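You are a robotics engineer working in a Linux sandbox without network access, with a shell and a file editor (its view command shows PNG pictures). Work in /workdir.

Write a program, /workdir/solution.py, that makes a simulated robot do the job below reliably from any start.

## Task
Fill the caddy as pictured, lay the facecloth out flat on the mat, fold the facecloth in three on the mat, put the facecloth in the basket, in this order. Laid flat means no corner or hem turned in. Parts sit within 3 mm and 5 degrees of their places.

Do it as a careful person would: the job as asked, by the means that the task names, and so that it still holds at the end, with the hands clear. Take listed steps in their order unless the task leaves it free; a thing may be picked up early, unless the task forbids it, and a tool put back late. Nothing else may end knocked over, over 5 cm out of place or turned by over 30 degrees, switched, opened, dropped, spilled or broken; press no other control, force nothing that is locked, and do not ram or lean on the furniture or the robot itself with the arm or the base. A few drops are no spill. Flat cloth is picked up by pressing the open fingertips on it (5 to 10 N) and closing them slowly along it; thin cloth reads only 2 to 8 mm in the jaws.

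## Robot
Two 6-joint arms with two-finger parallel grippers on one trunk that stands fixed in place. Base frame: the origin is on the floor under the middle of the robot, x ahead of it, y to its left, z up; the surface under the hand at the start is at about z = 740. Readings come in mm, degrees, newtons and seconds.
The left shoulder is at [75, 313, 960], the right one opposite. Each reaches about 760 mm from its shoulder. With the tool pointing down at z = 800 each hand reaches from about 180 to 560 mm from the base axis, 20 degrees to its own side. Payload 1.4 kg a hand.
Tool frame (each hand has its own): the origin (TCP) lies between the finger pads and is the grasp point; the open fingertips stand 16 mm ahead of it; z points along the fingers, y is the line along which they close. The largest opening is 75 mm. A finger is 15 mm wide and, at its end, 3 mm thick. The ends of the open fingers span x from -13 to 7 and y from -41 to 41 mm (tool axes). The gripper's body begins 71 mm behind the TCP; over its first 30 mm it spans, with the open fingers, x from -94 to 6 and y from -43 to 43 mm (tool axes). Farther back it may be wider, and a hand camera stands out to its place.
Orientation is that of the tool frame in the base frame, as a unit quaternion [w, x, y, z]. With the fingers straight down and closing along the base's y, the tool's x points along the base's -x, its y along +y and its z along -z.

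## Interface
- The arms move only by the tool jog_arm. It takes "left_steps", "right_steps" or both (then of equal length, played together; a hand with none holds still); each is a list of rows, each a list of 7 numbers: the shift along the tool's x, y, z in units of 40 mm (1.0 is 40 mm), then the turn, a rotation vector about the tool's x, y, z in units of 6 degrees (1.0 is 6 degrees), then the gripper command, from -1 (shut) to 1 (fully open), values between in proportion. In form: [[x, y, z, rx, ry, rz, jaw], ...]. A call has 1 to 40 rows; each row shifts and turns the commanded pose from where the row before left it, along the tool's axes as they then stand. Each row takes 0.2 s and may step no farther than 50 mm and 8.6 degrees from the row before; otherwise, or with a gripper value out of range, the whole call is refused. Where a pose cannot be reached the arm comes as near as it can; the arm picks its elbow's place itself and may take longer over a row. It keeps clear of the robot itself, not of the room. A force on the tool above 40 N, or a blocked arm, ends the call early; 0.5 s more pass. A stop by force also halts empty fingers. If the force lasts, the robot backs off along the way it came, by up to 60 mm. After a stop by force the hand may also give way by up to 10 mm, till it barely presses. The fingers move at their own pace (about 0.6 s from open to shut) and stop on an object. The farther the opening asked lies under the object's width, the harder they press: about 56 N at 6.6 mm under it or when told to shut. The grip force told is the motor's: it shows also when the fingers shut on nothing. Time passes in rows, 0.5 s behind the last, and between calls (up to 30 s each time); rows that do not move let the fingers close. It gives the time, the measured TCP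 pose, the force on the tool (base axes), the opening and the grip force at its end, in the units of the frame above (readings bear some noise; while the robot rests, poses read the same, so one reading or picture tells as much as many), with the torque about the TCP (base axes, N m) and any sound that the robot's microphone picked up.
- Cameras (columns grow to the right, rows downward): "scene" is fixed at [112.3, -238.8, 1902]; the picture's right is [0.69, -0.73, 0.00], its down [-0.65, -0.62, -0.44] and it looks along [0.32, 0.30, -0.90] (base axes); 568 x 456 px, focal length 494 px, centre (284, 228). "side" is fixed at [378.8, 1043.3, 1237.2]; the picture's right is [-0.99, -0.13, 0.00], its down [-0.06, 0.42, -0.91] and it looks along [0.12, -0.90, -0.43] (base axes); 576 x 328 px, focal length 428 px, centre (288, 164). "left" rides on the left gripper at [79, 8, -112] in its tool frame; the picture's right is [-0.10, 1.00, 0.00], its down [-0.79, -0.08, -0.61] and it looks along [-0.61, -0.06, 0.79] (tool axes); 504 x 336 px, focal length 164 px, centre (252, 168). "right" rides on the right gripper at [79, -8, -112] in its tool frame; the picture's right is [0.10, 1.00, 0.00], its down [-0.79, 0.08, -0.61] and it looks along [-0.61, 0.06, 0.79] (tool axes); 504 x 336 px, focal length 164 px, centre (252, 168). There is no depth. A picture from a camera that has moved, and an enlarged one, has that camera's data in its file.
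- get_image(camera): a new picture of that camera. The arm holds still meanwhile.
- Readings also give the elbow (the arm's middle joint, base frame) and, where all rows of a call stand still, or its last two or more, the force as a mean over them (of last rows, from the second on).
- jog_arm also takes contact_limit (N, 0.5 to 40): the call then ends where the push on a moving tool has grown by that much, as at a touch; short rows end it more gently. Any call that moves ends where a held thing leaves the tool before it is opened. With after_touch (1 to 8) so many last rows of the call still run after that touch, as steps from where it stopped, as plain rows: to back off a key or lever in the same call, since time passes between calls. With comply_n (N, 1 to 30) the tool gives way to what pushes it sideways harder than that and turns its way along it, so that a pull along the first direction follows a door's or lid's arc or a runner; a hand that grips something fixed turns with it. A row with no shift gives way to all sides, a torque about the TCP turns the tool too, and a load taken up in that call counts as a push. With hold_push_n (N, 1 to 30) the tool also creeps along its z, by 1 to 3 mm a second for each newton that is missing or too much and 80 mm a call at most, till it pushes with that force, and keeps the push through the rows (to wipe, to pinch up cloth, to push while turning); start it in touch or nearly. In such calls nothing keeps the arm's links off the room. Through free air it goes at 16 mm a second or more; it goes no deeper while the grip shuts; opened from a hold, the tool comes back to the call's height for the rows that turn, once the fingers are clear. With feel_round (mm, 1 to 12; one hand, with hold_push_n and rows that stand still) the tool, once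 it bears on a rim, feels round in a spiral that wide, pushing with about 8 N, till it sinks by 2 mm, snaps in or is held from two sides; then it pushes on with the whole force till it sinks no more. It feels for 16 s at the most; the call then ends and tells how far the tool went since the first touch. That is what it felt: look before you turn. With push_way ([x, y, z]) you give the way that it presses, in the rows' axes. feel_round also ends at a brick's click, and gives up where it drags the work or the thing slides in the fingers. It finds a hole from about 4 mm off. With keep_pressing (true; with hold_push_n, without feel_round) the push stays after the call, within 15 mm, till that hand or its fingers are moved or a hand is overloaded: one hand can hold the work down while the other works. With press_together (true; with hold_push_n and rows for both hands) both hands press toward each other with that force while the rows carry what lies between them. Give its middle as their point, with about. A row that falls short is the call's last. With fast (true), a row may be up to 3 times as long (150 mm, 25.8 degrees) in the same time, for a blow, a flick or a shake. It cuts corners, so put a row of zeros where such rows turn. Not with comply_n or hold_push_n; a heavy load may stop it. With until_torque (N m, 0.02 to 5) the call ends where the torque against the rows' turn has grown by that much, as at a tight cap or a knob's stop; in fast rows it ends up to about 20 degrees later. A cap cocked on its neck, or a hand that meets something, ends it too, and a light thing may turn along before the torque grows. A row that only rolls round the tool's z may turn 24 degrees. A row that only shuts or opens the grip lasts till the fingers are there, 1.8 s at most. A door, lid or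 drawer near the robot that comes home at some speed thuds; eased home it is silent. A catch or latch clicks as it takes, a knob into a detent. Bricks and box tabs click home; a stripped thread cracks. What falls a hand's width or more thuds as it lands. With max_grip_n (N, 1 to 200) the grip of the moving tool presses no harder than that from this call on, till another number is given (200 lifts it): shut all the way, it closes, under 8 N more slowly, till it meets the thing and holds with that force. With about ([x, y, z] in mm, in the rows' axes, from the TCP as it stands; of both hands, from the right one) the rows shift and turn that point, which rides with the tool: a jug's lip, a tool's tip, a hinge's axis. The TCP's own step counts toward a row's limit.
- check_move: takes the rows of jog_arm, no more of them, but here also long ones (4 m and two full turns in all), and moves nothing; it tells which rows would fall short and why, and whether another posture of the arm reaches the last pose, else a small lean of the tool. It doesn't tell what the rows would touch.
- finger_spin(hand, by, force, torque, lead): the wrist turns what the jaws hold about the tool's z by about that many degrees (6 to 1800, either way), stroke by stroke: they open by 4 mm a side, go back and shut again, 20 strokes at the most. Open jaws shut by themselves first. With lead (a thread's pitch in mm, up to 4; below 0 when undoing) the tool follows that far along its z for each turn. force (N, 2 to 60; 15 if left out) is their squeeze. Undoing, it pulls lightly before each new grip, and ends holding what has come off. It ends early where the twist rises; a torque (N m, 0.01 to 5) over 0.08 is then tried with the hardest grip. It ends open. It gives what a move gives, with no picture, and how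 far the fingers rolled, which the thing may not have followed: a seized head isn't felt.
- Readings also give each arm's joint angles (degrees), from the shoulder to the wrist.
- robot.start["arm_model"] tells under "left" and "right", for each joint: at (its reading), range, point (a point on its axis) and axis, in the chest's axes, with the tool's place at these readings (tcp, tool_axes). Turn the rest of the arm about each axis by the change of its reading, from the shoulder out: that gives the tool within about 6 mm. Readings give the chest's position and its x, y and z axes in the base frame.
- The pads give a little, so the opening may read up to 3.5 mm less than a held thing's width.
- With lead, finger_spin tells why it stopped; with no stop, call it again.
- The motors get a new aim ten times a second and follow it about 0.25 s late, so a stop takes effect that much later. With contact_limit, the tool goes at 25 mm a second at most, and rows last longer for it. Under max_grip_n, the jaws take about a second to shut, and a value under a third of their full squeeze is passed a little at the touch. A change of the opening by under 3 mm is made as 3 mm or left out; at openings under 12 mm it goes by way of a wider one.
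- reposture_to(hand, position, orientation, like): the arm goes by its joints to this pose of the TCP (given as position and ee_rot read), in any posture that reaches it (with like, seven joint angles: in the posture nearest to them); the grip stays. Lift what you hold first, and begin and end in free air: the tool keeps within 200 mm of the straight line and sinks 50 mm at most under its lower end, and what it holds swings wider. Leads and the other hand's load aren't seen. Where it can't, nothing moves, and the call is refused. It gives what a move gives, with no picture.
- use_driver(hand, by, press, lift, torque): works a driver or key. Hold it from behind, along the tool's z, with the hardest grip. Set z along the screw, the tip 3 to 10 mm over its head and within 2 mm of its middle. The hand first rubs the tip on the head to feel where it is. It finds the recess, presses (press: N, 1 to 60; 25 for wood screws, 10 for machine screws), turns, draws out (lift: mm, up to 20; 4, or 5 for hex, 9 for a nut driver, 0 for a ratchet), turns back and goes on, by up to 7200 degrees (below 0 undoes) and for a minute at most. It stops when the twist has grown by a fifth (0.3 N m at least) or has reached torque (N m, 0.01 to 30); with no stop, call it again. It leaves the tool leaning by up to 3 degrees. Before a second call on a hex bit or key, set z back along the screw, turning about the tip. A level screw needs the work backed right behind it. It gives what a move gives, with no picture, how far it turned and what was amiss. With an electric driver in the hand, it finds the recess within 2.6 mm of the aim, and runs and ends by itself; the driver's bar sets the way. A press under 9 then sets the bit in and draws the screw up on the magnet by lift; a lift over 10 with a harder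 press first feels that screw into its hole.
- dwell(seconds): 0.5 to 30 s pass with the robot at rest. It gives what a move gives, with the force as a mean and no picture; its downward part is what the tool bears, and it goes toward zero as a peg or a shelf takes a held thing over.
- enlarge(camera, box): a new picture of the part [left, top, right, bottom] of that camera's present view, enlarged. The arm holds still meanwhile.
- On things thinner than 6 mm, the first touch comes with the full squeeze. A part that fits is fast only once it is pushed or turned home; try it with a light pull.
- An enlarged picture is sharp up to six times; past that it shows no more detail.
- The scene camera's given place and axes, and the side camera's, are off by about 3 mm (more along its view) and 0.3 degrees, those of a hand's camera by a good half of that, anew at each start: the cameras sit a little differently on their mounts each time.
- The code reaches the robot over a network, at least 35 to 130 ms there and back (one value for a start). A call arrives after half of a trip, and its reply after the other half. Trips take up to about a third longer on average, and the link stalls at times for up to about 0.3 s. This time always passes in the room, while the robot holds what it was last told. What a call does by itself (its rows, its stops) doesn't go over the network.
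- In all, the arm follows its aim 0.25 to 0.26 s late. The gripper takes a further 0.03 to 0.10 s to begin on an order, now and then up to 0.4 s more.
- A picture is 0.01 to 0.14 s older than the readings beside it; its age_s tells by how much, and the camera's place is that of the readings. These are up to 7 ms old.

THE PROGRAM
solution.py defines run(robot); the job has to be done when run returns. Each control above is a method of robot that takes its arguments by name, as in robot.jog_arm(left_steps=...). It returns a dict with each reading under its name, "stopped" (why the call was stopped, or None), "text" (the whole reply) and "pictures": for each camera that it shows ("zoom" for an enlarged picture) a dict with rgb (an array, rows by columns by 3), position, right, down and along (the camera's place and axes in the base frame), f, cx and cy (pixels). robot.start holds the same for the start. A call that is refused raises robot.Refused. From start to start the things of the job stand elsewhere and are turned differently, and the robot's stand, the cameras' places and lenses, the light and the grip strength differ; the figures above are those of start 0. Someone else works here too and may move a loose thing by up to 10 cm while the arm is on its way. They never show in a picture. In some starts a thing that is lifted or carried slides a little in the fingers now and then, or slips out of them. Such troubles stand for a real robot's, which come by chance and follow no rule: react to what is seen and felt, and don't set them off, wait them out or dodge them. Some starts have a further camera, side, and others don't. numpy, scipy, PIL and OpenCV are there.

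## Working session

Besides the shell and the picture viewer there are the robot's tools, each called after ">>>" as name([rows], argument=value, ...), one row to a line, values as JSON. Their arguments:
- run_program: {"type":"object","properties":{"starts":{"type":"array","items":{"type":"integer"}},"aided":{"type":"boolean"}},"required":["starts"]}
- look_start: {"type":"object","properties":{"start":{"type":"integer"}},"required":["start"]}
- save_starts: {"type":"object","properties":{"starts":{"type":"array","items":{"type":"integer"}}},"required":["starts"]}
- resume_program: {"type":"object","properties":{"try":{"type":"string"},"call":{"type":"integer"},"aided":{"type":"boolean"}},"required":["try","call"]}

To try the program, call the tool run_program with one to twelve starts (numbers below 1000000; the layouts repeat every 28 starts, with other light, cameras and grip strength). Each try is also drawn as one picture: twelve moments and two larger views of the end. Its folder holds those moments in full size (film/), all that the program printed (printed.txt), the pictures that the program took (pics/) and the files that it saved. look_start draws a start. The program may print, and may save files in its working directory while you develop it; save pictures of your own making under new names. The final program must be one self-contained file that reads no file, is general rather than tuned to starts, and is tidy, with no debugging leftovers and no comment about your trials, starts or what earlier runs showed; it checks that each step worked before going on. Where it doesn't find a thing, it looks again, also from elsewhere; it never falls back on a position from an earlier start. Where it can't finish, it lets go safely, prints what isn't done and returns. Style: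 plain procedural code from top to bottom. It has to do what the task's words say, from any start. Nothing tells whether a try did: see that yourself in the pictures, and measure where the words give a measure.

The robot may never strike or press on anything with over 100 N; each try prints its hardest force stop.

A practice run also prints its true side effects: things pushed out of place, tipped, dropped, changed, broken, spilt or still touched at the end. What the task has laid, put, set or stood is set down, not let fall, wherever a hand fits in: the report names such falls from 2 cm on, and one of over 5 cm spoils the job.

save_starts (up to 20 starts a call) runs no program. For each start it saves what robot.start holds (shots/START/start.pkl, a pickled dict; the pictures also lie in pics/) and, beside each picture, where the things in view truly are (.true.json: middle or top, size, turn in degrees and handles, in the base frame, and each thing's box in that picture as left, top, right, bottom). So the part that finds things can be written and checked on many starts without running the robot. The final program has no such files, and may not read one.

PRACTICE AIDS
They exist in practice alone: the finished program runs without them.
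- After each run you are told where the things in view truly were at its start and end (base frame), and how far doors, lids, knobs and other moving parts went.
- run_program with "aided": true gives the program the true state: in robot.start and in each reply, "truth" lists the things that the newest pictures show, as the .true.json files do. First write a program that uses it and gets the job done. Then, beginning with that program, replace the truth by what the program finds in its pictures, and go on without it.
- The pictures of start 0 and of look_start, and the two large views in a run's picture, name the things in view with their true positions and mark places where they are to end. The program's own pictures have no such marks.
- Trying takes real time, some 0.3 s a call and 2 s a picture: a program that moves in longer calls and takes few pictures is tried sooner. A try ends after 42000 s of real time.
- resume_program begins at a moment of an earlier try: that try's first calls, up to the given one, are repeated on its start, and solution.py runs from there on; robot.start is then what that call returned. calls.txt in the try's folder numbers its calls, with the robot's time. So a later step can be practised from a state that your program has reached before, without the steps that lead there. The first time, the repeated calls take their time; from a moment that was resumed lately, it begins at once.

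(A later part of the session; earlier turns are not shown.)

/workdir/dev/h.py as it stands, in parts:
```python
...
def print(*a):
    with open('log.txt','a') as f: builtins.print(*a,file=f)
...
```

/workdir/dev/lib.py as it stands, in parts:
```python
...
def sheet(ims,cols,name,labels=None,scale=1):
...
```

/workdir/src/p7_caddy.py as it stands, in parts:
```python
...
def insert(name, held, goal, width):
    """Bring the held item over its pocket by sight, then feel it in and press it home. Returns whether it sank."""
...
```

```bash
cd /workdir && for s in 112 113 114 115 116 117 118 119 120 121 122 123; do echo "== $s"; grep -E "^(PLAN|NOT TAKEN|BLOCKED|SET DOWN|NO STEP|RESULT|UNREACH|STOPPED|FELL|LOST|CHECKPOINT|Done|Not done|REPOST)" runs/016_start$s/log.txt | cut -c1-130; done
```

```text
== 112
PLAN shampoo True 15 12 [554.7 419.5 746. ] True 38.0
BLOCKED 1.1691237207069207
PLAN lotion True 30 5 [554.6 378.5 746. ] True 110.5
PLAN soap True -1 5 [554.5 338.5 746. ] True 154.2
STOPPED 165.8 stopped in row 6 (left hand): the held thing left the tool; the commanded pose is now the measured one 10 {'left': (
PLAN soap False -88 36 [352.9  57.  744. ] True 169.6
SET DOWN
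PLAN soap True 50 5 [554.5 338.5 746. ] True 199.5
STOPPED 237.6 stopped in row 12 (left hand): it sank and bears again, or is held from two sides; the commanded pose is now the mea
PLAN dental kit True 15 5 [554.3 297.5 746. ] True 245.8
BLOCKED 0.13525368363718826
CHECKPOINT caddy 318.3
Not done: laying the facecloth flat, folding it and putting it in the basket.
== 113
PLAN shampoo True 0 26 [646.7 315.1 746. ] True 37.1
PLAN lotion True 15 26 [646.9 274.1 746. ] True 91.9
BLOCKED 1.8008108913116985
STOPPED 158.7 stopped in row 12 (left hand): it sank and bears again, or is held from two sides; the commanded pose is now the mea
PLAN soap True 80 26 [647.2 234.1 746. ] True 168.1
BLOCKED 3.1239759913964917
FELL SHORT ['clock: 221.4', 'left_grip_width: 17.4', 'left_grip_force: 17.0', 'right_grip_width: 75.0', 'right_grip_force: 0.1']
STOPPED 221.4 fell short 8 {'left': (array([647.1, 237.9, 812.3]), array([ 5.8, 63. , 49.7, 36.4, 91.2,  7.2]), [-11.8, 1.3, 10.0]
BLOCKED -3.4564474184212486
PLAN dental kit True -31 32 [647.4 193.1 746. ] True 282.7
CHECKPOINT caddy 335.1
Not done: laying the facecloth flat, folding it and putting it in the basket.
== 114
PLAN shampoo True -15 12 [547.  325.1 746. ] True 37.5
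BLOCKED 0.39336758730462407
PLAN lotion True 0 12 [547.1 284.1 746. ] True 116.8
PLAN soap True -9 12 [547.1 244.1 746. ] True 163.1
STOPPED 202.0 stopped in row 12 (left hand): it sank and bears again, or is held from two sides; the commanded pose is now the mea
BLOCKED 8.329178506407288
PLAN dental kit True -12 12 [547.1 203.1 746. ] True 246.2
BLOCKED 3.708124504659736
CHECKPOINT caddy 320.3
CHECKPOINT flat 426.9
CHECKPOINT folded 459.7
Done.
== 115
PLAN shampoo True -15 5 [549.1 324.3 746. ] True 37.8
PLAN lotion True -15 5 [549.2 283.3 746. ] True 91.1
PLAN soap True 91 12 [549.2 243.3 746. ] True 147.4
PLAN dental kit True 42 12 [549.3 202.3 746. ] True 197.5
CHECKPOINT caddy 245.4
REPOSTURE REFUSED left [350.2  63.5 784.5]
REPOSTURE REFUSED right [327.1 -94.3 787. ]
Not done: laying the facecloth flat, folding it and putting it in the basket.
== 116
PLAN shampoo True -15 5 [503.2 380.7 746. ] True 40.0
PLAN lotion True 15 5 [503.3 339.7 746. ] True 86.2
PLAN soap True 65 5 [503.3 299.7 746. ] True 135.7
STOPPED 149.3 stopped in row 6 (left hand): the held thing left the tool; the commanded pose is now the measured one 16 {'left': (
PLAN soap True 58 5 [503.3 299.7 746. ] True 151.8
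BLOCKED 1.034416717573663
PLAN dental kit True -18 5 [503.3 258.7 746. ] True 229.3
BLOCKED 1.4953041670241873
BLOCKED 1.763470063435534
BLOCKED 2.639389107034731
PLAN dental kit True 4 5 [503.3 258.7 746. ] True 369.7
BLOCKED 12.669444941374081
BLOCKED 5.013544551435302
BLOCKED 4.04978661191376
CHECKPOINT caddy 495.8
CHECKPOINT flat 604.4
CHECKPOINT folded 636.5
Done.
== 117
PLAN shampoo True -15 32 [650.9 323.6 746. ] True 35.6
STOPPED 50.0 stopped in row 5 (left hand): the held thing left the tool; the commanded pose is now the measured one 11 {'left': (a
PLAN shampoo True -15 32 [650.9 323.6 746. ] True 53.9
PLAN lotion True -15 32 [651.1 282.6 746. ] True 106.1
PLAN soap True 57 32 [651.4 242.6 746. ] True 159.8
PLAN dental kit True 24 38 [651.6 201.6 746. ] True 212.3
BLOCKED 1.926625439049758
STOPPED 279.3 stopped in row 12 (left hand): it sank and bears again, or is held from two sides; the commanded pose is now the mea
CHECKPOINT caddy 287.7
CHECKPOINT flat 457.8
CHECKPOINT folded 491.5
Done.
== 118
PLAN shampoo True 15 12 [553.9 367.6 746. ] True 36.4
PLAN lotion True -15 12 [553.8 326.6 746. ] True 85.2
BLOCKED 1.151032250395815
PLAN soap True -51 12 [553.8 286.6 746. ] True 161.7
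STOPPED 187.6 stopped in row 12 (left hand): it sank and bears again, or is held from two sides; the commanded pose is now the mea
BLOCKED 12.293621408673175
STOPPED 205.0 stopped in row 12 (left hand): it sank and bears again, or is held from two sides; the commanded pose is now the mea
PLAN dental kit True 20 12 [553.7 245.6 746. ] True 213.6
BLOCKED 2.226338979272896
CHECKPOINT caddy 287.9
Not done: laying the facecloth flat, folding it and putting it in the basket.
== 119
PLAN shampoo True 15 26 [599.9 426.4 746. ] True 37.5
PLAN lotion True 15 19 [599.8 385.4 746. ] True 88.2
PLAN soap True -77 26 [599.7 345.4 746. ] True 140.0
PLAN dental kit True 27 19 [599.6 304.4 746. ] True 192.8
CHECKPOINT caddy 239.9
REPOSTURE REFUSED left [377.5 119.9 786.2]
STOPPED 493.0 stopped in row 4 (right hand): the held thing left the tool; the commanded pose is now the measured one 8 {'right': 
Not done: laying the facecloth flat, folding it and putting it in the basket.
== 120
PLAN shampoo True -15 5 [557.8 371.2 746. ] True 38.3
BLOCKED 2.6153015965089708
PLAN lotion True 0 5 [557.7 330.2 746. ] True 118.8
BLOCKED 1.5968364033162743
PLAN soap True -2 5 [557.5 290.2 746. ] True 196.4
STOPPED 226.2 stopped in row 12 (left hand): it sank and bears again, or is held from two sides; the commanded pose is now the mea
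BLOCKED 12.939441750127116
STOPPED 246.6 stopped in row 12 (left hand): it sank and bears again, or is held from two sides; the commanded pose is now the mea
PLAN soap True -19 12 [557.5 290.2 746. ] True 265.2
NOT TAKEN TRUE [  4.  -1. -13.] tilt 29 yaw 90.0
PLAN soap True -20 12 [557.5 290.2 746. ] True 279.2
NOT TAKEN TRUE [  4.  -1. -13.] tilt 29 yaw 90.0
PLAN soap True -19 12 [557.5 290.2 746. ] True 293.5
NOT TAKEN TRUE [  4.  -1. -13.] tilt 29 yaw 90.0
PLAN soap True -19 12 [557.5 290.2 746. ] True 307.6
NOT TAKEN TRUE [  4.  -1. -13.] tilt 29 yaw 90.0
PLAN soap True -19 12 [557.5 290.2 746. ] True 321.3
NOT TAKEN TRUE [  4.  -1. -13.] tilt 29 yaw 90.0
PLAN soap True -19 12 [557.5 290.2 746. ] True 335.2
NOT TAKEN TRUE [  4.  -1. -13.] tilt 29 yaw 90.0
PLAN soap True -19 12 [557.5 290.2 746. ] True 349.0
NOT TAKEN TRUE [  4.  -1. -13.] tilt 29 yaw 90.0
PLAN soap True -19 12 [557.5 290.2 746. ] True 362.9
NOT TAKEN TRUE [  4.  -1. -13.] tilt 29 yaw 90.0
PLAN dental kit True -19 12 [557.4 249.2 746. ] True 381.8
BLOCKED 2.421193538762168
CHECKPOINT caddy 454.4
FELL SHORT ['clock: 489.1', 'left_grip_width: 3.6', 'left_grip_force: 46.0', 'right_grip_width: 3.6', 'right_grip_force: 50.0', 'r
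STOPPED 489.1 fell short 16 {'left': (array([384.7,  63.2, 788.4]), array([33.6, 45.4, 85.5, 46.6, 89.2, 20. ]), [5.4, -4.3, -1.3]
LOST CLOTH fell short [3.6, 3.6]
FELL SHORT ['clock: 547.6', 'left_grip_width: 39.6', 'left_grip_force: 0.0', 'right_grip_width: 39.6', 'right_grip_force: 0.1', "r
STOPPED 547.6 fell short 28 {'right': (array([479.6,  93.5, 908.3]), array([ 41.8,  67.3,  18.1,  68. ,  79.1, -24.3]), [0.1, -0.8
Not done: laying the facecloth flat, folding it and putting it in the basket.
== 121
PLAN shampoo True 30 12 [551.8 474.6 746. ] True 38.7
PLAN lotion True 15 12 [551.9 433.6 746. ] True 95.5
PLAN soap True 7 12 [552.  393.6 746. ] True 146.9
PLAN dental kit True -21 12 [552.1 352.6 746. ] True 198.9
CHECKPOINT caddy 245.9
CHECKPOINT flat 393.5
CHECKPOINT folded 427.1
Done.
== 122
PLAN shampoo True -15 19 [604.  371.6 746. ] True 36.8
PLAN lotion True 15 19 [603.9 330.6 746. ] True 87.0
BLOCKED 1.6605319613054235
PLAN soap True -44 44 [603.9 290.6 746. ] True 162.3
BLOCKED 1.831765611168862
PLAN dental kit True -6 19 [603.8 249.6 746. ] True 242.4
STOPPED 265.8 stopped in row 12 (left hand): it sank and bears again, or is held from two sides; the commanded pose is now the mea
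CHECKPOINT caddy 271.2
CHECKPOINT flat 417.1
CHECKPOINT folded 449.3
Done.
== 123
PLAN shampoo True 15 19 [601.8 424.1 746. ] True 38.2
PLAN lotion True 30 19 [602.1 383.1 746. ] True 91.8
PLAN soap True -1 19 [602.4 343.1 746. ] True 147.3
PLAN dental kit True -1 19 [602.7 302.1 746. ] True 201.5
CHECKPOINT caddy 251.9
CHECKPOINT flat 367.4
CHECKPOINT folded 401.4
Done.
```

```bash
cd /workdir && grep -A28 "^PLAN soap" runs/016_start118/log.txt | head -36 | cut -c1-330; echo; grep -A26 "^PLAN soap" runs/016_start120/log.txt | head -36 | cut -c1-330
```

```text
PLAN soap True -51 12 [553.8 286.6 746. ] True 161.7
sight 17 soap (array([393.4, 324.5, 738.9]), array([  0. ,   0. , 128.9])) 1.0
gripped left 172.5 P [389.2 328.5 782.7] lag [0.13, 0.46, 0.3, -0.36, -0.52, -0.38] F [0.31, 0.42, 1.33] w 17.5 20.0 
carry 45 None 17.5 TRUE [ 0.  1. 19.] tilt 0 yaw -91.0
  fits [0.83, 0.83, 0.81]
held 18 soap (array([554.7, 287.1, 781.6]), array([  0.5,  -0.5, 179.6])) 0.83
caddy fit [0.75, 0.81, 1.43, 0.12, -0.13, -0.09] 95 123
held change [-0.2  0.4  1.5] [-0.5  0.5  0.4] foot [ 1.7  1.2 15.1] TRUE [ 1.  1. 16.] tilt 0 yaw -90.0
before feel 0 [-0.9 -0.   2.9] TRUE [-3. -1.  3.] tilt 0 yaw -90.0 179.6
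STOPPED 187.6 stopped in row 12 (left hand): it sank and bears again, or is held from two sides; the commanded pose is now the measured one 12 {'left': (array([554. , 291.1, 796.8]), array([ 1.4, 58. , 59.2, 51.3, 90.6, -1.9]), [2.4, -0.4, 0.4], [[1.0, 53.0, 62.0, 53.0, 90.0, -2.0], [1.0, 53.0, 62.0, 53.0, 90.0, -2.0], [1.0, 53.
after feel [ 12.7   0.6 -12.3] TRUE [  5.  -1. -10.] tilt 20 yaw -90.0 187.6 [2.4, -0.4, 0.4] ['clock: 187.6', 'left_grip_width: 17.5']
BLOCKED 12.293621408673175
  fits [0.62, 0.61, 0.62]
held 19 soap (array([550.3, 286.5, 778.5]), array([   7.2,    6.6, -179. ])) 0.62
caddy fit [-1.55, -1.58, -2.73, 0.01, 0.21, -0.03] 87 112
held change [ 3.9 -1.8  5.9] [-0.4  0.4 -0.2] foot [-5.  -1.7  7.8] TRUE [-13.  -4.  17.] tilt 17 yaw -89.0
before feel 1 [ -0.8   0.5 -11.7] TRUE [-6.  1. -2.] tilt 21 yaw -90.0 199.7
STOPPED 205.0 stopped in row 12 (left hand): it sank and bears again, or is held from two sides; the commanded pose is now the measured one 12 {'left': (array([554.5, 292.1, 791.9]), array([ 1.3, 56.7, 62.9, 47.4, 90.4, -2.6]), [3.4, 0.5, 0.5], [[1.0, 56.0, 61.0, 52.0, 90.0, -3.0], [1.0, 56.0, 61.0, 52.0, 90.0, -3.0], [1.0, 56.0
after feel [ 12.2  -0.5 -23.5] TRUE [  4.   1. -13.] tilt 29 yaw -90.0 205.0 [3.4, 0.5, 0.5] ['clock: 205.0', 'left_grip_width: 17.5']
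  fits [0.32, 0.68, 0.66]
held 20 soap (array([554.6, 286.6, 750.3]), array([-0.6,  0.7, -1.3])) 0.68
caddy fit [0.06, 0.37, -1.07, -0.01, 0.08, 0.08] 74 102
seated (array([0.8, 0.3, 3.3]), array([-0.6,  0.8, -1.2])) TRUE [  4.   1. -13.] tilt 29 yaw -90.0
caddy [554.2 305.7  -0.2]
search 21 dental kit (array([319. , 234.2, 740. ]), array([ 0. ,  0. , 19.8])) 1.0
PLAN dental kit True 20 12 [553.7 245.6 746. ] True 213.6
sight 22 dental kit (array([319.1, 234.1, 738. ]), array([ 0.,  0., 19.])) 1.0
gripped left 224.5 P [317.3 232.4 804. ] lag [0.31, -0.2, -0.55, -0.3, 0.21, 0.21] F [0.39, 0.21, -1.08] w 19.0 21.7 
carry 45 None 19.0 TRUE [-2.  -3.  20.5] tilt 1 yaw -89.0

PLAN soap True -2 5 [557.5 290.2 746. ] True 196.4
sight 18 soap (array([469. , 408.7, 739.5]), array([  0. ,   0. , 176.9])) 0.99
gripped left 208.0 P [464.4 409.3 784.6] lag [-0.15, 0.54, -0.28, -0.33, 0.24, -0.34] F [-2.04, -0.85, 0.84] w 17.6 20.0 
carry 100 None 17.6 TRUE [-1. -1. 71.] tilt 1 yaw 90.0
  fits [0.8, 0.82, 0.8]
held 19 soap (array([558.6, 291. , 782.6]), array([  -0. ,   -0.1, -179.9])) 0.8
caddy fit [-0.74, 0.64, -2.68, 0.08, 0.08, 0.01] 79 121
held change [1.8 1.2 1.9] [ 0.   0.3 -0.2] foot [ 0.3  1.4 12. ] TRUE [ 0.  1. 13.] tilt 0 yaw 90.0
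before feel 0 [-1.2 -0.   1.7] TRUE [-2.  0.  3.] tilt 0 yaw 90.0 217.2
STOPPED 226.2 stopped in row 12 (left hand): it sank and bears again, or is held from two sides; the commanded pose is now the measured one 12 {'left': (array([556.2, 289.8, 801.4]), array([ 1.5, 67. , 40.9, 66.1, 90.9, -0.5]), [11.4, -0.6, 2.4], [[2.0, 61.0, 47.0, 65.0, 91.0, -0.0], [2.0, 61.0, 47.0, 65.0, 91.0, -0.0], [2.0, 61
after feel [ 10.   -0.1 -13. ] TRUE [ 4.  0. -9.] tilt 18 yaw 90.0 226.2 [11.4, -0.6, 2.4] ['clock: 226.2', 'left_grip_width: 17.6']
BLOCKED 12.939441750127116
  fits [0.23, 0.63, 0.7]
held 20 soap (array([551.1, 286.8, 785.2]), array([ -2.5,  -4.2, 179.1])) 0.63
caddy fit [0.48, 0.4, 0.23, 0.02, 0.11, 0.15] 99 124
held change [ 7.3 -1.2 -0.9] [1.5 4.  0.5] foot [-5.9 -3.  17.4] TRUE [-7. -4. 21.] tilt 14 yaw 90.0
before feel 1 [ -0.1   0.  -10.9] TRUE [ 0. -1. -6.] tilt 14 yaw 90.0 240.2
STOPPED 246.6 stopped in row 12 (left hand): it sank and bears again, or is held from two sides; the commanded pose is now the measured one 12 {'left': (array([557. , 289.8, 795.4]), array([ 2. , 61.8, 52.3, 56.5, 92.5,  0. ]), [2.0, -0.7, -1.0], [[2.0, 59.0, 56.0, 55.0, 92.0, -0.0], [2.0, 59.0, 56.0, 55.0, 92.0, -0.0], [2.0, 59
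after feel [  6.1  -0.  -19.2] TRUE [  4.  -1. -12.] tilt 27 yaw 90.0 246.6 [2.0, -0.7, -1.0] ['clock: 246.6', 'left_grip_width: 17.6']
  fits [0.55, 0.64, 0.67]
held 21 soap (array([558.9, 290.1, 751.6]), array([-0.1,  2.4, -0.5])) 0.64
caddy fit [-0.62, -0.59, -0.38, -0.02, 0.11, -0.15] 71 108
seated (array([ 0.7, -0.8,  5.2]), array([-0.1,  2.5, -0.6])) TRUE [  4.  -1. -13.] tilt 29 yaw 90.0
  fits [0.56, 0.55, 0.71]
held 22 soap (array([557.2, 288.5, 755.8]), array([-2.7,  2.4, -1.6])) 0.71
caddy fit [-0.59, -0.84, -2.77, 0.05, 0.16, -0.19] 68 109
seated (array([-0.9, -2.5,  7. ]), array([-2.6,  2.6, -1.8])) TRUE [  4.  -1. -13.] tilt 29 yaw 90.0
--
PLAN soap True -19 12 [557.5 290.2 746. ] True 265.2
sight 26 soap (array([555.1, 288.9, 768. ]), array([  0. ,   0. , 164.4])) 0.19
NOT TAKEN TRUE [  4.  -1. -13.] tilt 29 yaw 90.0
caddy [557.6 309.3  -0.2]
search 27 soap (array([554.9, 284.8, 768. ]), array([  0. ,   0. , 160.5])) 0.37
search 28 dental kit (array([432.1, 343. , 739.8]), array([  0. ,   0. , 161.4])) 1.0
  fits [0.6, 0.71, 0.7]
held 29 soap (array([559.3, 290.4, 752.3]), array([-0.1,  2. , -0.6])) 0.71
```

```bash
cd /workdir && F='^(PLAN|held change|before feel|after feel|BLOCKED|seated|carry|gripped|SET|NOT)'; sed -n '/^PLAN dental/,/CHECKPOINT/p' runs/016_start116/log.txt | grep -E "$F" | sed "s/\['clock.*//" | cut -c1-200; echo; sed -n '/^PLAN lotion/,/PLAN dental/p' runs/016_start113/log.txt | grep -E "$F" | sed "s/\['clock.*//"| cut -c1-200; echo;  sed -n '/^PLAN dental/,/CHECKPOINT/p' runs/016_start117/log.txt | grep -E "$F" | sed "s/\['clock.*//"| cut -c1-200
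```

```text
PLAN dental kit True -18 5 [503.3 258.7 746. ] True 229.3
gripped left 241.1 P [404.1 364.7 803.9] lag [0.25, 0.87, -0.57, -0.45, 0.4, 0.48] F [-1.29, -0.24, 0.55] w 19.0 19.8 
carry 75 None 19.0 TRUE [-1.   0.  49.5] tilt 1 yaw -90.0
held change [1.2 0.9 1.8] [-0.2  0.5 -0.2] foot [-1.1  0.8 13.8] TRUE [-2.   0.  15.5] tilt 0 yaw -90.0
before feel 0 [-0.2  0.   4.5] TRUE [-2.   0.   5.5] tilt 0 yaw -90.0 249.1
after feel [ 5.1  1.2 -3. ] TRUE [ 2.  -1.  -0.5] tilt 2 yaw -89.0 267.9 [-0.3, -0.1, 8.2] 
BLOCKED 1.4953041670241873
held change [ 1.3 -2.3 -0. ] [-0.1 -0.1  0.1] foot [-4.6 -2.1 14.6] TRUE [-11.   -6.   15.5] tilt 8 yaw -90.0
before feel 1 [ 0.4  1.3 -2.3] TRUE [0.  1.  0.5] tilt 1 yaw -90.0 280.3
after feel [ 1.7 -1.2 -2.8] TRUE [1.  2.  0.5] tilt 0 yaw -89.0 297.8 [2.3, 0.4, 10.6] 
BLOCKED 1.763470063435534
held change [-0.6  1.4  0.3] [ 0.3  0.8 -0.1] foot [ 1.   2.1 15.3] TRUE [ 0.   3.  17.5] tilt 1 yaw -90.0
before feel 0 [ 0.1 -0.2  3.4] TRUE [-2.   0.   5.5] tilt 0 yaw -90.0 304.3
after feel [ 5.9  1.  -3.6] TRUE [ 1.   0.  -0.5] tilt 2 yaw -90.0 322.8 [-1.7, 0.1, 7.3] 
BLOCKED 2.639389107034731
held change [ 1.4 -0.5 -0.4] [-0.5 -0.1  0.2] foot [-6.  -0.5 14. ] TRUE [-13.   -4.   15.5] tilt 8 yaw -90.0
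before feel 1 [-0.5 -0.5 -9.5] TRUE [-2.  -1.  -7.5] tilt 0 yaw -90.0 333.5
after feel [  2.   -3.1 -24.9] TRUE [ -1.   -1.  -21.5] tilt 1 yaw -90.0 352.1 [7.4, -0.1, 10.0] 
seated None TRUE [ -1.   -1.  -22.5] tilt 0 yaw -90.0
seated None TRUE [ -1.   -1.  -22.5] tilt 0 yaw -90.0
seated None TRUE [ -1.   -1.  -22.5] tilt 0 yaw -90.0
PLAN dental kit True 4 5 [503.3 258.7 746. ] True 369.7
gripped left 381.6 P [499.  259.7 829.7] lag [-0.23, -0.73, 0.02, -0.14, 0.35, 0.35] F [0.73, -0.35, -0.36] w 19.2 17.7 
carry 45 None 19.0 TRUE [ -1.    1.  -10.5] tilt 0 yaw -89.0
held change [ 1.2  0.2 11.1] [-0.4  1.4 -0.2] foot [-1.1  1.7  0.6] TRUE [-1.   1.  -9.5] tilt 0 yaw -90.0
before feel 0 [-0.4 -0.3  4.9] TRUE [-1.   1.  -4.5] tilt 2 yaw -90.0 387.3
after feel [  3.5  -0.2 -13.6] TRUE [ -1.    1.  -21.5] tilt 3 yaw -90.0 406.8 [2.6, 0.1, 9.1] 
BLOCKED 12.669444941374081
held change [ 3.   0.5 13.7] [0.6 2.6 1.1] foot [-0.2  1.   2.1] TRUE [-8.  -2.   6.5] tilt 8 yaw -90.0
before feel 1 [-0.9 -1.5 -5.5] TRUE [-4.  -2.   0.5] tilt 2 yaw -89.0 418.7
after feel [ 2.4 -3.6 -6.2] TRUE [-4.  -2.   0.5] tilt 2 yaw -89.0 436.4 [1.5, 0.7, 9.7] 
BLOCKED 5.013544551435302
held change [ 2.9 -0.8 -0.8] [-0.6  1.7 -0.6] foot [-1.8 -1.4 16.5] TRUE [-4.  -2.  20.5] tilt 0 yaw -89.0
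before feel 0 [-0.2  0.6  4. ] TRUE [-4.  -0.   7.5] tilt 1 yaw -90.0 442.5
after feel [12.6 -1.7 -5.2] TRUE [ 6.  -0.  -0.5] tilt 4 yaw -90.0 461.5 [2.1, -0.2, 9.6] 
BLOCKED 4.04978661191376
held change [1.3 0.2 2.7] [ 0.3  0.8 -0.2] foot [-7.4  0.5 10.2] TRUE [-16.   -3.   14.5] tilt 8 yaw -89.0
before feel 1 [ 1.4  1.  -9.1] TRUE [-2.   1.  -4.5] tilt 2 yaw -90.0 471.3
after feel [  7.   -1.9 -27.2] TRUE [ -1.    1.  -21.5] tilt 2 yaw -90.0 489.9 [-0.5, 0.4, 8.8] 
seated (array([ 0.2,  0.7, -1.4]), array([ 0.2,  0.6, -1. ])) TRUE [ -0.   -0.  -22.5] tilt 0 yaw -90.0

PLAN lotion True 15 26 [646.9 274.1 746. ] True 91.9
gripped left 104.8 P [456.1 425.  789.3] lag [-0.18, -0.61, -0.52, -0.39, -0.35, -0.15] F [0.23, 0.18, -0.84] w 27.0 17.1 
carry 100 None 27.0 TRUE [-12.    2.   59.5] tilt 2 yaw -123.0
held change [2.7 0.7 0.9] [ 0.1 -0.2 -0.2] foot [35.2 -1.4 79.4] TRUE [26.  -1.  77.5] tilt 14 yaw -122.0
before feel 1 [ 3.3 -0.6 -2. ] TRUE [ 4.  -2.  -0.5] tilt 1 yaw -123.0 126.0
after feel [ 7.   1.  -5.2] TRUE [ 5.  -2.  -0.5] tilt 7 yaw -123.0 143.8 [-1.3, -1.5, 8.7] 
BLOCKED 1.8008108913116985
held change [-2.  -2.2 -0.4] [-0.2 -1.   0.2] foot [-2.5 -0.4 10.4] TRUE [-3.  -1.  10.5] tilt 2 yaw -122.0
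before feel 0 [-0.2 -0.1  7.6] TRUE [-2.   0.   6.5] tilt 2 yaw -123.0 153.4
after feel [  8.6  -0.4 -14.9] TRUE [  5.    0.  -14.5] tilt 10 yaw -120.0 158.7 [-1.6, 1.4, -0.3] 
seated (array([-0.2,  1.2, -0.5]), array([0.4, 0.8, 0.4])) TRUE [  0.    0.  -22.5] tilt 0 yaw -118.0
PLAN soap True 80 26 [647.2 234.1 746. ] True 168.1
gripped left 179.3 P [477.  310.4 783.1] lag [0.01, 0.96, -0.58, -0.34, 0.27, 0.29] F [-2.52, 0.08, 0.61] w 17.4 17.2 
carry 100 None 17.4 TRUE [-14.   8.  61.] tilt 2 yaw 92.0
held change [2.2 1.2 2.9] [-0.2 -0.6 -0.7] foot [15.2 -2.5 32.6] TRUE [10. -4. 33.] tilt 8 yaw 91.0
before feel 1 [ 1.9 -1.6 -2.7] TRUE [-1. -4.  1.] tilt 2 yaw 89.0 200.1
after feel [ 8.4 -2.3 -6.3] TRUE [ 1. -4.  0.] tilt 2 yaw 90.0 217.1 [4.8, -0.4, 7.2] 
BLOCKED 3.1239759913964917
held change [  2.2  -1.5 -10.7] [0.3 9.7 0.2] foot [-1.5 -2.5  2.7] TRUE [ 1. -3.  2.] tilt 6 yaw 89.0
before feel 0 [ 0.8 -1.9  1.4] TRUE [ 0. -3.  0.] tilt 0 yaw 89.0 225.2
after feel [ 2.7 -0.2 -0.1] TRUE [ 1. -2.  0.] tilt 1 yaw 89.0 242.0 [-3.0, -1.3, 9.6] 
BLOCKED -3.4564474184212486
held change [3.9 1.3 3.8] [-0.   3.   0.5] foot [-6.3  1.5  4. ] TRUE [-9. -1.  5.] tilt 4 yaw 90.0
before feel 1 [ 1.7  0.9 -9. ] TRUE [-1. -1. -7.] tilt 1 yaw 90.0 254.4
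after feel [  7.    0.7 -26.6] TRUE [  1.  -1. -22.] tilt 1 yaw 90.0 273.4 [-3.0, 0.0, 9.5] 
seated (array([ 0.1, -0.5,  0. ]), array([ 0.1, -0.1, -0.5])) TRUE [  1.  -1. -22.] tilt 0 yaw 90.0
PLAN dental kit True -31 32 [647.4 193.1 746. ] True 282.7

PLAN dental kit True 24 38 [651.6 201.6 746. ] True 212.3
gripped left 225.5 P [532.7 214.2 801.5] lag [-0.06, -0.64, -0.57, -0.03, 0.05, -0.17] F [-0.23, -0.18, -0.9] w 19.2 18.9 
carry 45 None 19.2 TRUE [-2.  -3.  23.5] tilt 1 yaw -90.0
held change [2.4 0.4 5.4] [ 0.1  1.1 -0.2] foot [-2.4  0.5  8.3] TRUE [-13.   -3.   11.5] tilt 7 yaw -90.0
before feel 1 [ 1.5 -2.7 -6. ] TRUE [-4.  -5.   0.5] tilt 1 yaw -91.0 237.2
after feel [15.8 -7.8 -6.6] TRUE [-3.  -4.   0.5] tilt 5 yaw -88.0 255.1 [1.7, 0.6, 9.8] 
BLOCKED 1.926625439049758
held change [ 3.3 -2.7 -4.2] [1.3 0.1 0.2] foot [-0.7 -3.5 15.5] TRUE [-5.  -3.  21.5] tilt 10 yaw -91.0
before feel 0 [-2.  -0.2  2.5] TRUE [-5.   1.   7.5] tilt 12 yaw -90.0 262.9
after feel [ 16.   -3.  -23.1] TRUE [  5.   -1.  -17.5] tilt 8 yaw -89.0 279.3 [0.7, 0.4, 0.4] 
seated (array([-0.4, -0.3, -7.3]), array([0.5, 2.3, 1.1])) TRUE [ -0.   -1.  -22.5] tilt 0 yaw -89.0
seated (array([-0.9, -0.5, -1.5]), array([0.3, 2.1, 0.5])) TRUE [ -0.   -1.  -22.5] tilt 0 yaw -89.0
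```

```bash
cd /workdir && for s in 115 119 121 123 117; do echo == $s; grep -E '^(held change|before feel|after feel)' runs/016_start$s/log.txt | sed "s/\['clock.*//"| cut -c1-150; done
```

```text
== 115
held change [-0.3  0.8  1.3] [ 0.  -0.5  0.1] foot [-4.5  0.6 12.6] TRUE [-10.    1.   13.5] tilt 7 yaw 52.0
before feel 1 [ -0.6   0.7 -11.3] TRUE [  0.    1.  -10.5] tilt 0 yaw 52.0 63.7
after feel [  1.    2.2 -24.5] TRUE [  0.    1.  -21.5] tilt 1 yaw 53.0 82.3 [2.6, -0.9, 9.2] 
held change [3.3 2.5 2.3] [-0.2 -0.2  0. ] foot [43.1  0.7 71.7] TRUE [32.   1.  70.5] tilt 14 yaw -69.0
before feel 1 [-0.  -1.  -9.8] TRUE [ 1.  -1.  -8.5] tilt 0 yaw -69.0 120.0
after feel [ -0.    0.1 -24.4] TRUE [  0.   -1.  -21.5] tilt 0 yaw -69.0 138.7 [0.5, -0.4, 9.7] 
held change [ 2.7  2.5 -2. ] [ 0.2  1.2 -0. ] foot [-6.7  1.7 16.9] TRUE [-9.  0. 18.] tilt 6 yaw 90.0
before feel 1 [ -0.5   1.  -12. ] TRUE [-1. -1. -9.] tilt 1 yaw 90.0 169.8
after feel [  4.3   0.1 -27. ] TRUE [  1.  -1. -22.] tilt 0 yaw 90.0 188.4 [1.2, 0.2, 8.8] 
held change [1.2 1.3 2. ] [-0.1  1.3  0.4] foot [-4.4 -0.3 14.3] TRUE [-11.   -4.   15.5] tilt 8 yaw -90.0
before feel 1 [ 0.3 -0.1 -9.6] TRUE [-1.  -2.  -6.5] tilt 1 yaw -90.0 220.6
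after feel [  5.1  -2.3 -26.4] TRUE [ -1.   -1.  -21.5] tilt 1 yaw -90.0 239.4 [2.8, -0.3, 9.9] 
== 119
held change [-0.2 -1.1 -0.2] [-0.5 -0.4 -0.2] foot [-4.4 -1.  14.7] TRUE [-11.   -2.   14.5] tilt 7 yaw 144.0
before feel 1 [  0.4   0.2 -10.7] TRUE [ -1.   -1.  -10.5] tilt 1 yaw 144.0 61.4
after feel [  6.5   3.7 -24.2] TRUE [  0.    0.  -21.5] tilt 1 yaw 144.0 80.1 [-0.3, -0.2, 9.2] 
held change [-4.6 -4.1  1. ] [ 0.  -0.2  0.3] foot [ 2.2 -4.5 20.9] TRUE [-5.  -5.  21.5] tilt 8 yaw -28.0
before feel 1 [  1.4  -2.1 -10.6] TRUE [-1.   1.  -9.5] tilt 1 yaw -28.0 112.2
after feel [  5.2   2.  -24. ] TRUE [  0.    1.  -21.5] tilt 1 yaw -28.0 130.8 [0.3, -1.5, 9.8] 
held change [1.6 0.6 1.1] [-0.4  0.3  0.5] foot [-5.4 -0.3 11. ] TRUE [-8. -3. 12.] tilt 6 yaw 90.0
before feel 1 [ -0.1   1.3 -11.2] TRUE [-1. -1. -9.] tilt 1 yaw 90.0 165.7
after feel [  7.   -1.6 -25.5] TRUE [  1.  -1. -22.] tilt 0 yaw 90.0 184.6 [1.7, 1.4, 9.2] 
held change [1.5 0.2 2.8] [-0.5  1.7  0.2] foot [-4.3 -0.3 11.8] TRUE [-12.   -4.   15.5] tilt 7 yaw -90.0
before feel 1 [ 1.9  0.6 -9.6] TRUE [-2.  -1.  -5.5] tilt 2 yaw -90.0 215.7
after feel [ 10.9  -0.3 -27.2] TRUE [ -1.   -1.  -21.5] tilt 2 yaw -89.0 234.4 [4.7, 0.1, 10.3] 
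== 121
held change [ 1.5 -1.7  1.6] [ 0.1 -0.5 -0. ] foot [-5.  -3.7 13.2] TRUE [-11.   -5.   13.5] tilt 7 yaw -85.0
before feel 1 [ -0.3  -0.5 -13. ] TRUE [ -1.    1.  -12.5] tilt 1 yaw -85.0 68.1
after feel [  1.1   3.6 -24.1] TRUE [  0.    1.  -21.5] tilt 1 yaw -85.0 86.5 [3.9, 0.4, 10.4] 
held change [ 0.2 -2.7  3.7] [ 0.3 -0.5  0.1] foot [-4.5 -3.3  7.7] TRUE [-10.   -3.    7.5] tilt 6 yaw -20.0
before feel 1 [  0.2  -1.1 -10.7] TRUE [ 0.   1.  -9.5] tilt 1 yaw -20.0 119.5
after feel [  1.6   2.3 -24.5] TRUE [  0.    1.  -21.5] tilt 0 yaw -20.0 138.2 [6.2, 0.2, 8.6] 
held change [-1.2  0.9 -1.1] [-0.5  0.1 -0. ] foot [-4.2 -0.7 17.3] TRUE [-7. -3. 18.] tilt 6 yaw -90.0
before feel 1 [  0.1   1.  -10. ] TRUE [ 1. -1. -9.] tilt 0 yaw -90.0 171.5
after feel [  3.2  -0.8 -26.3] TRUE [  1.  -1. -22.] tilt 0 yaw -90.0 190.2 [-1.8, -0.2, 9.7] 
held change [ 0.1 -1.5  4.2] [-0.1  1.   0.5] foot [-2.5 -0.  11.9] TRUE [-10.   -3.   15.5] tilt 8 yaw -90.0
before feel 1 [  1.1  -0.3 -10.5] TRUE [-1.   0.  -5.5] tilt 1 yaw -90.0 221.4
after feel [  8.5   0.9 -27.7] TRUE [  0.    0.  -21.5] tilt 1 yaw -90.0 240.2 [5.2, 0.6, 9.3] 
== 123
held change [-0.9  0.1  0.5] [ 0.  -0.7 -0.1] foot [-3.4 -1.3 13.5] TRUE [-10.   -3.   13.5] tilt 7 yaw 4.0
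before feel 1 [  1.   -0.2 -10.6] TRUE [-1.   1.  -8.5] tilt 0 yaw 4.0 64.7
after feel [  4.9   3.5 -26. ] TRUE [  0.    1.  -21.5] tilt 0 yaw 2.0 83.3 [4.2, 0.4, 9.4] 
held change [ 2.6 -0.3  3.4] [ 0.1 -0.5  0. ] foot [-3.7 -0.9  9.7] TRUE [-10.   -1.   10.5] tilt 6 yaw 97.0
before feel 1 [  0.7  -0.7 -10.3] TRUE [ 0.   0.  -8.5] tilt 0 yaw 97.0 119.9
after feel [  5.1   2.4 -25.7] TRUE [  1.    1.  -21.5] tilt 0 yaw 97.0 138.7 [4.9, 0.7, 9.1] 
held change [-0.6 -1.1  0.2] [-0.4 -0.6  0.3] foot [-4.2 -1.1 13.8] TRUE [-7. -3. 15.] tilt 6 yaw 90.0
before feel 1 [ -0.1   0.3 -11. ] TRUE [-1.  1. -9.] tilt 0 yaw 90.0 174.0
after feel [  2.3   0.2 -23.4] TRUE [  0.   1. -20.] tilt 2 yaw 89.0 192.6 [1.8, -0.7, 10.0] 
held change [0.5 0.4 3.2] [ 0.5 -0.4  0.4] foot [-3.7  0.3 11.5] TRUE [-12.   -3.   14.5] tilt 8 yaw -90.0
before feel 1 [ 1.4  0.1 -9.4] TRUE [ 0.  -2.  -4.5] tilt 0 yaw -89.0 227.1
after feel [  9.    0.3 -29. ] TRUE [  1.   -1.  -22.5] tilt 0 yaw -89.0 246.1 [3.2, -0.3, 9.3] 
== 117
held change [ 0.2 -1.2 -0.5] [ 0.1 -1.4 -0.1] foot [-6.3 -2.9 13.5] TRUE [-13.   -3.   13.5] tilt 6 yaw -118.0
before feel 1 [ -0.9  -1.1 -10.8] TRUE [-1.   0.  -9.5] tilt 1 yaw -118.0 78.6
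after feel [  6.6   2.  -25.2] TRUE [  1.    0.  -21.5] tilt 0 yaw -118.0 97.6 [1.7, 0.2, 8.8] 
held change [ 3.8 -2.6  3.3] [ 0.2 -0.3  0.3] foot [-8.1 -2.5  7.1] TRUE [-14.   -3.    6.5] tilt 6 yaw -79.0
before feel 1 [ -0.7  -0.5 -10. ] TRUE [-1.   0.  -8.5] tilt 0 yaw -79.0 132.3
after feel [  8.4  -1.2 -25.2] TRUE [  0.    0.  -21.5] tilt 1 yaw -80.0 151.1 [2.7, 0.6, 8.1] 
held change [ 4.7 -0.4  5.2] [0.3 1.6 0.7] foot [-6.1 -0.6  5.8] TRUE [-8. -3.  6.] tilt 5 yaw 90.0
before feel 1 [ -1.3   1.5 -12.2] TRUE [ -1.   0. -10.] tilt 0 yaw 91.0 183.7
after feel [  6.2  -1.6 -26.3] TRUE [  0.   0. -22.] tilt 0 yaw 91.0 202.6 [-2.1, -0.3, 8.1] 
held change [2.4 0.4 5.4] [ 0.1  1.1 -0.2] foot [-2.4  0.5  8.3] TRUE [-13.   -3.   11.5] tilt 7 yaw -90.0
before feel 1 [ 1.5 -2.7 -6. ] TRUE [-4.  -5.   0.5] tilt 1 yaw -91.0 237.2
after feel [15.8 -7.8 -6.6] TRUE [-3.  -4.   0.5] tilt 5 yaw -88.0 255.1 [1.7, 0.6, 9.8] 
held change [ 3.3 -2.7 -4.2] [1.3 0.1 0.2] foot [-0.7 -3.5 15.5] TRUE [-5.  -3.  21.5] tilt 10 yaw -91.0
before feel 0 [-2.  -0.2  2.5] TRUE [-5.   1.   7.5] tilt 12 yaw -90.0 262.9
after feel [ 16.   -3.  -23.1] TRUE [  5.   -1.  -17.5] tilt 8 yaw -89.0 279.3 [0.7, 0.4, 0.4] 
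```

```bash
cd /workdir && cat dev/top.py; for s in 112 113 115; do echo "== $s"; sed -n '/CHECKPOINT caddy/,$p' runs/016_start$s/log.txt | grep -E "^(LOOK|ACTION|flat|pinched|LOST|UNRE)" | cut -c1-170; done
```

```text
# top-down sheet of kept scene pictures: top.py run pattern cols [res] [half] [dx dy]
import sys,os; sys.path.insert(0,'/workdir/dev')
from lib import *
run,pat,cols=sys.argv[1],sys.argv[2],int(sys.argv[3]); res=float(sys.argv[4]) if len(sys.argv)>4 else 1.0
half=float(sys.argv[5]) if len(sys.argv)>5 else 200; dx,dy=(float(sys.argv[6]),float(sys.argv[7])) if len(sys.argv)>7 else (0,0)
ims=[];lab=[]
for d in sorted(glob.glob(f'/workdir/runs/{run}*'),key=lambda d:(d.split('_')[0],int(d.split('start')[1].split('_')[0]))):
    s=int(d.split('start')[1].split('_')[0]); m=truth(s%28)['mat_top']['top']
    for f in sorted(sum((glob.glob(f'{d}/s*{p}*.pkl') for p in pat.split(',')),[])):
        c=pickle.load(open(f,'rb')); c=c.get('cam',c)
        ims.append(ortho(c,m[0]+dx-half,m[0]+dx+half,m[1]+dy-half,m[1]+dy+half,746,res)); lab.append(f"{s} {os.path.basename(f)[1:-4]}")
sheet(ims,cols,'/workdir/v/a.png',lab)
== 112
LOOK 31 322 0.355 ([[407, -306, 743], [367, -394, 743], [280, -412, 746], [397, -166, 743]], 0.37, 803.0)
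flat? 0.355 [(258, 62), (120, 16), (124, 5), (106, 20)] [(82, 3), (127, 2), (123, 4), (108, 4)] 302 -17
ACTION drag [ 383.2 -204.6] [457.9 167. ] 3 68 0
pinched [2.6]
LOOK 32 352 0.524 ([[415, -79, 747], [454, -148, 743], [279, 21, 748], [476, 185, 747]], 0.53, 789.0)
flat? 0.524 [(241, 7), (64, 3), (298, 7), (264, 24)] [(92, 2), (96, 3), (110, 3), (64, 10)] 32 45
ACTION spread [26.0, 26.0] 288.0 [(42, 0), (37, 0)]
pinched [3.9, 3.4]
LOOK 33 386 0.954 ([[586, -107, 755], [332, -85, 748], [324, 198, 748], [611, 180, 747]], 0.97, 769.0)
flat? 0.954 [(283, 11), (257, 12), (287, 11), (287, 2)] [(86, 3), (93, 2), (92, 2), (96, 1)] -9 1
ACTION spread [26.0, 26.0] 288.0 [(-3, 0), (11, 0)]
pinched [3.9, 4.2]
LOOK 34 419 0.946 ([[592, -108, 754], [321, -78, 748], [336, 162, 747], [609, 179, 747]], 0.96, 764.0)
flat? 0.946 [(250, 5), (275, 5), (286, 11), (279, 14)] [(108, 4), (90, 3), (92, 3), (93, 2)] -8 -2
ACTION drag [367.3 143.2] [457.9 167. ] 5 119 18
pinched [4.4]
LOOK 35 454 0.325 ([[541, -71, 758], [430, -2, 746], [504, 211, 747], [419, -57, 747]], 0.35, 795.0)
flat? 0.325 [(276, 34), (166, 21), (71, 6), (215, 33)] [(42, 22), (115, 3), (82, 4), (121, 6)] -22 -26
ACTION spread [40, 40] 288.0 [(-37, 0), (-4, 0)]
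pinched [3.9, 6.5]
LOOK 36 490 0.366 ([[513, -105, 755], [350, -64, 747], [330, 188, 747], [419, -68, 747]], 0.39, 785.0)
ACTION spread [55, 26.0] 275 [(5, 0), (-1, 0)]
pinched [2.9, 8.3]
LOOK 37 525 0.623 ([[532, -84, 747], [363, -47, 747], [352, 162, 749], [584, 99, 747]], 0.64, 783.0)
ACTION drag [364.6 124.2] [457.9 167. ] 5 118 9
pinched [5.5]
LOOK 38 559 0.354 ([[509, -42, 747], [393, -50, 747], [500, 210, 747], [485, -39, 753]], 0.37, 792.0)
ACTION spread [75, 42] 288.0 [(-26, 0), (-44, 0)]
pinched [0.0, 4.7]
LOOK 39 591 0.357 ([[507, -45, 747], [395, -50, 747], [493, 211, 747], [483, -39, 753]], 0.37, 791.0)
== 113
LOOK 26 340 0.28 ([[470, -399, 743], [448, -491, 743], [401, -517, 746], [426, -268, 743]], 0.29, 803.0)
flat? 0.28 [(252, 35), (139, 20), (108, 11), (101, 16)] [(65, 4), (91, 1), (114, 3), (121, 1)] 303 -7
ACTION drag [ 428.5 -312.6] [553.   42.1] 3 85 0
pinched [3.3]
LOOK 27 370 0.419 ([[489, -183, 747], [508, -241, 743], [396, -66, 748], [578, 83, 747]], 0.43, 791.0)
flat? 0.419 [(207, 13), (67, 4), (298, 9), (244, 20)] [(92, 2), (103, 2), (102, 4), (52, 17)] 25 33
ACTION spread [26.0, 26.0] 288.0 [(37, 3), (21, 0)]
pinched [3.9, 3.9]
LOOK 28 408 0.957 ([[689, -207, 753], [424, -150, 747], [421, 90, 747], [708, 81, 747]], 0.96, 767.0)
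flat? 0.957 [(247, 4), (279, 19), (289, 8), (287, 4)] [(84, 4), (125, 4), (91, 3), (93, 1)] -8 -1
ACTION spread [55, 26.0] 288.0 [(-49, 33), (28, 36)]
pinched [4.2, 3.3]
LOOK 29 448 0.85 ([[381, -167, 743], [393, 37, 747], [661, 54, 747], [646, -201, 747]], 0.86, 778.0)
flat? 0.85 [(234, 8), (266, 5), (251, 4), (285, 12)] [(99, 2), (103, 1), (90, 2), (79, 9)] 23 -2
ACTION drag [423.1  31.3] [553.   42.1] 5 139 0
pinched [0.0]
LOOK 30 479 0.854 ([[369, -156, 743], [389, 43, 746], [661, 54, 747], [646, -201, 747]], 0.86, 779.0)
flat? 0.854 [(229, 4), (282, 8), (250, 4), (285, 9)] [(83, 5), (100, 1), (90, 3), (82, 7)] 31 -5
ACTION spread [32, 32] 288.0 [(-1, 0), (-4, 0)]
pinched [3.9, 3.9]
LOOK 31 514 0.841 ([[411, -164, 748], [451, 115, 747], [698, 89, 749], [670, -168, 747]], 0.85, 769.0)
flat? 0.841 [(282, 26), (259, 5), (258, 28), (249, 26)] [(89, 2), (90, 3), (90, 4), (86, 3)] -10 -8
ACTION spread [26.0, 26.0] 288.0 [(-34, 0), (-1, 0)]
pinched [4.8, 3.9]
LOOK 32 549 0.879 ([[411, -181, 748], [423, 99, 750], [664, 125, 747], [687, -158, 747]], 0.88, 774.0)
flat? 0.879 [(279, 9), (277, 4), (284, 15), (244, 29)] [(71, 8), (87, 3), (92, 3), (89, 3)] -7 -2
ACTION drag [446.2  54.4] [553.   42.1] 5 105 18
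pinched [4.2]
LOOK 33 585 0.393 ([[481, -170, 747], [566, 81, 747], [529, -179, 760], [687, -151, 747]], 0.4, 787.0)
ACTION drag [558.5  43.4] [553.   42.1] 5 56 33
pinched [4.5]
LOOK 34 625 0.409 ([[496, -98, 753], [561, 77, 747], [496, -179, 769], [636, -202, 747]], 0.42, 786.0)
== 115
LOOK 23 250 0.284 ([[390, -401, 743], [404, -504, 744], [407, -536, 743], [311, -289, 743]], 0.29, 802.0)
flat? 0.284 [(262, 48), (135, 13), (79, 18), (115, 10)] [(90, 2), (85, 3), (124, 8), (116, 4)] 321 21
ACTION drag [ 324.7 -324. ] [453.8  71.2] 3 -67 0
pinched [2.6]
LOOK 24 278 0.304 ([[418, -89, 747], [417, -141, 747], [378, -84, 747], [469, 153, 764]], 0.3, 804.0)
flat? 0.304 [(264, 21), (69, 25), (79, 6), (296, 52)] [(44, 2), (81, 4), (90, 4), (115, 4)] 27 -22
ACTION spread [75, 42] 285 [(-23, 0), (-26, 0)]
pinched [5.8, 3.8]
LOOK 25 314 0.675 ([[462, -26, 747], [571, -155, 747], [325, -172, 748], [364, 25, 747]], 0.68, 778.0)
flat? 0.675 [(221, 7), (260, 12), (315, 102), (43, 3)] [(106, 4), (94, 2), (114, 1), (118, 7)] -18 1
ACTION spread [26.0, 26.0] 236 [(1, 0), (7, 0)]
pinched [4.2, 4.2]
LOOK 26 349 0.797 ([[612, 58, 747], [593, -165, 747], [328, -139, 747], [374, 105, 747]], 0.8, 767.0)
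flat? 0.797 [(243, 40), (276, 16), (252, 6), (235, 40)] [(90, 3), (94, 7), (92, 2), (76, 4)] -17 -13
ACTION spread [26.0, 26.0] 288.0 [(-34, 0), (-5, 0)]
pinched [4.2, 4.2]
LOOK 27 383 0.944 ([[588, 87, 750], [599, -194, 747], [316, -177, 747], [324, 60, 747]], 0.95, 768.0)
flat? 0.944 [(250, 5), (283, 5), (282, 17), (270, 14)] [(108, 3), (90, 3), (93, 2), (88, 4)] -15 -1
ACTION spread [26.0, 26.0] 265 [(-4, 0), (-3, 0)]
pinched [0.0, 4.5]
LOOK 28 412 0.942 ([[584, 91, 748], [594, -194, 747], [310, -169, 748], [314, 81, 747]], 0.96, 770.0)
flat? 0.942 [(250, 6), (286, 10), (285, 16), (269, 14)] [(102, 1), (96, 1), (93, 2), (80, 5)] -10 -1
ACTION spread [42, 42] 288.0 [(3, 0), (-1, 0)]
pinched [3.8, 6.7]
LOOK 29 446 0.94 ([[608, 82, 755], [590, -204, 747], [314, -174, 748], [348, 40, 747]], 0.95, 764.0)
flat? 0.94 [(230, 3), (278, 4), (288, 12), (286, 23)] [(120, 3), (86, 2), (93, 2), (90, 2)] -12 -3
ACTION spread [40, 32] 245 [(-1, 0), (-8, 0)]
pinched [4.2, 4.2]
LOOK 30 481 0.869 ([[599, 116, 755], [593, -169, 747], [329, -115, 747], [369, -3, 747]], 0.87, 767.0)
flat? 0.869 [(165, 4), (281, 25), (289, 8), (291, 31)] [(118, 3), (103, 2), (94, 2), (89, 2)] -14 -2
ACTION drag [575.3  93.9] [453.8  71.2] 5 45 39
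pinched [0.0]
LOOK 31 507 0.86 ([[601, 119, 755], [597, -160, 747], [329, -115, 747], [371, 3, 747]], 0.86, 765.0)
flat? 0.86 [(175, 4), (283, 28), (282, 2), (290, 26)] [(116, 3), (106, 2), (93, 2), (77, 3)] -11 -2
```

```bash
cd /workdir && python3 dev/top.py 016_start11[235] cloth 9 2.0 200 && python3 -c "
from PIL import Image; print(Image.open('/workdir/v/a.png').size)"
```

```text
(1800, 600)
```

View /workdir/v/a.png

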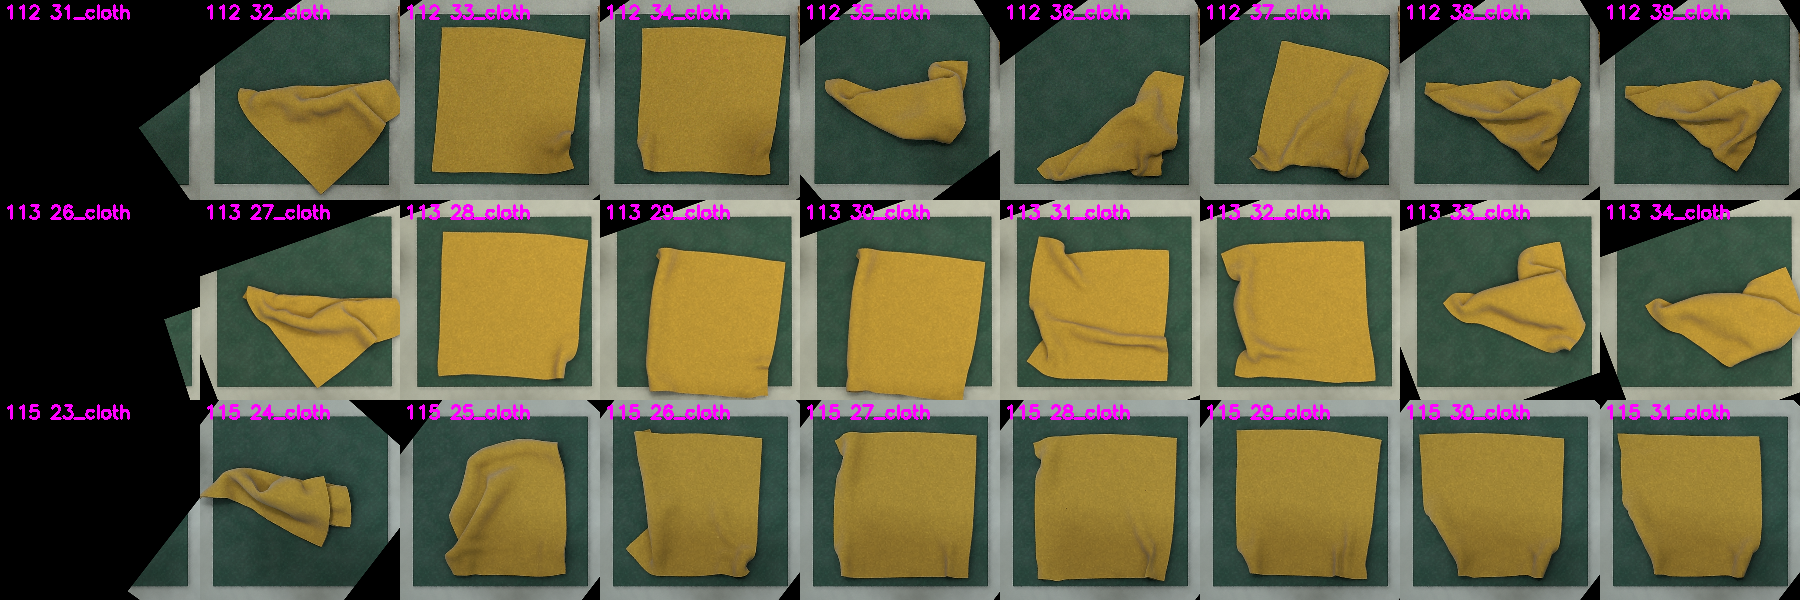

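```bash
cd /workdir && python3 - <<'E'
import sys; sys.path.insert(0,'dev')
from lib import *
fs=['016_start112/s33','016_start112/s34','016_start113/s28','016_start115/s27','016_start115/s28','016_start115/s29']
ims=[np.array(Image.open(glob.glob(f'runs/{f}*.png')[0])) for f in fs]
print([i.shape for i in ims])
sheet(ims,3,'v/a.png',fs)
E
```

```text
[(456, 568, 3), (456, 568, 3), (456, 568, 3), (456, 568, 3), (456, 568, 3), (456, 568, 3)]
```

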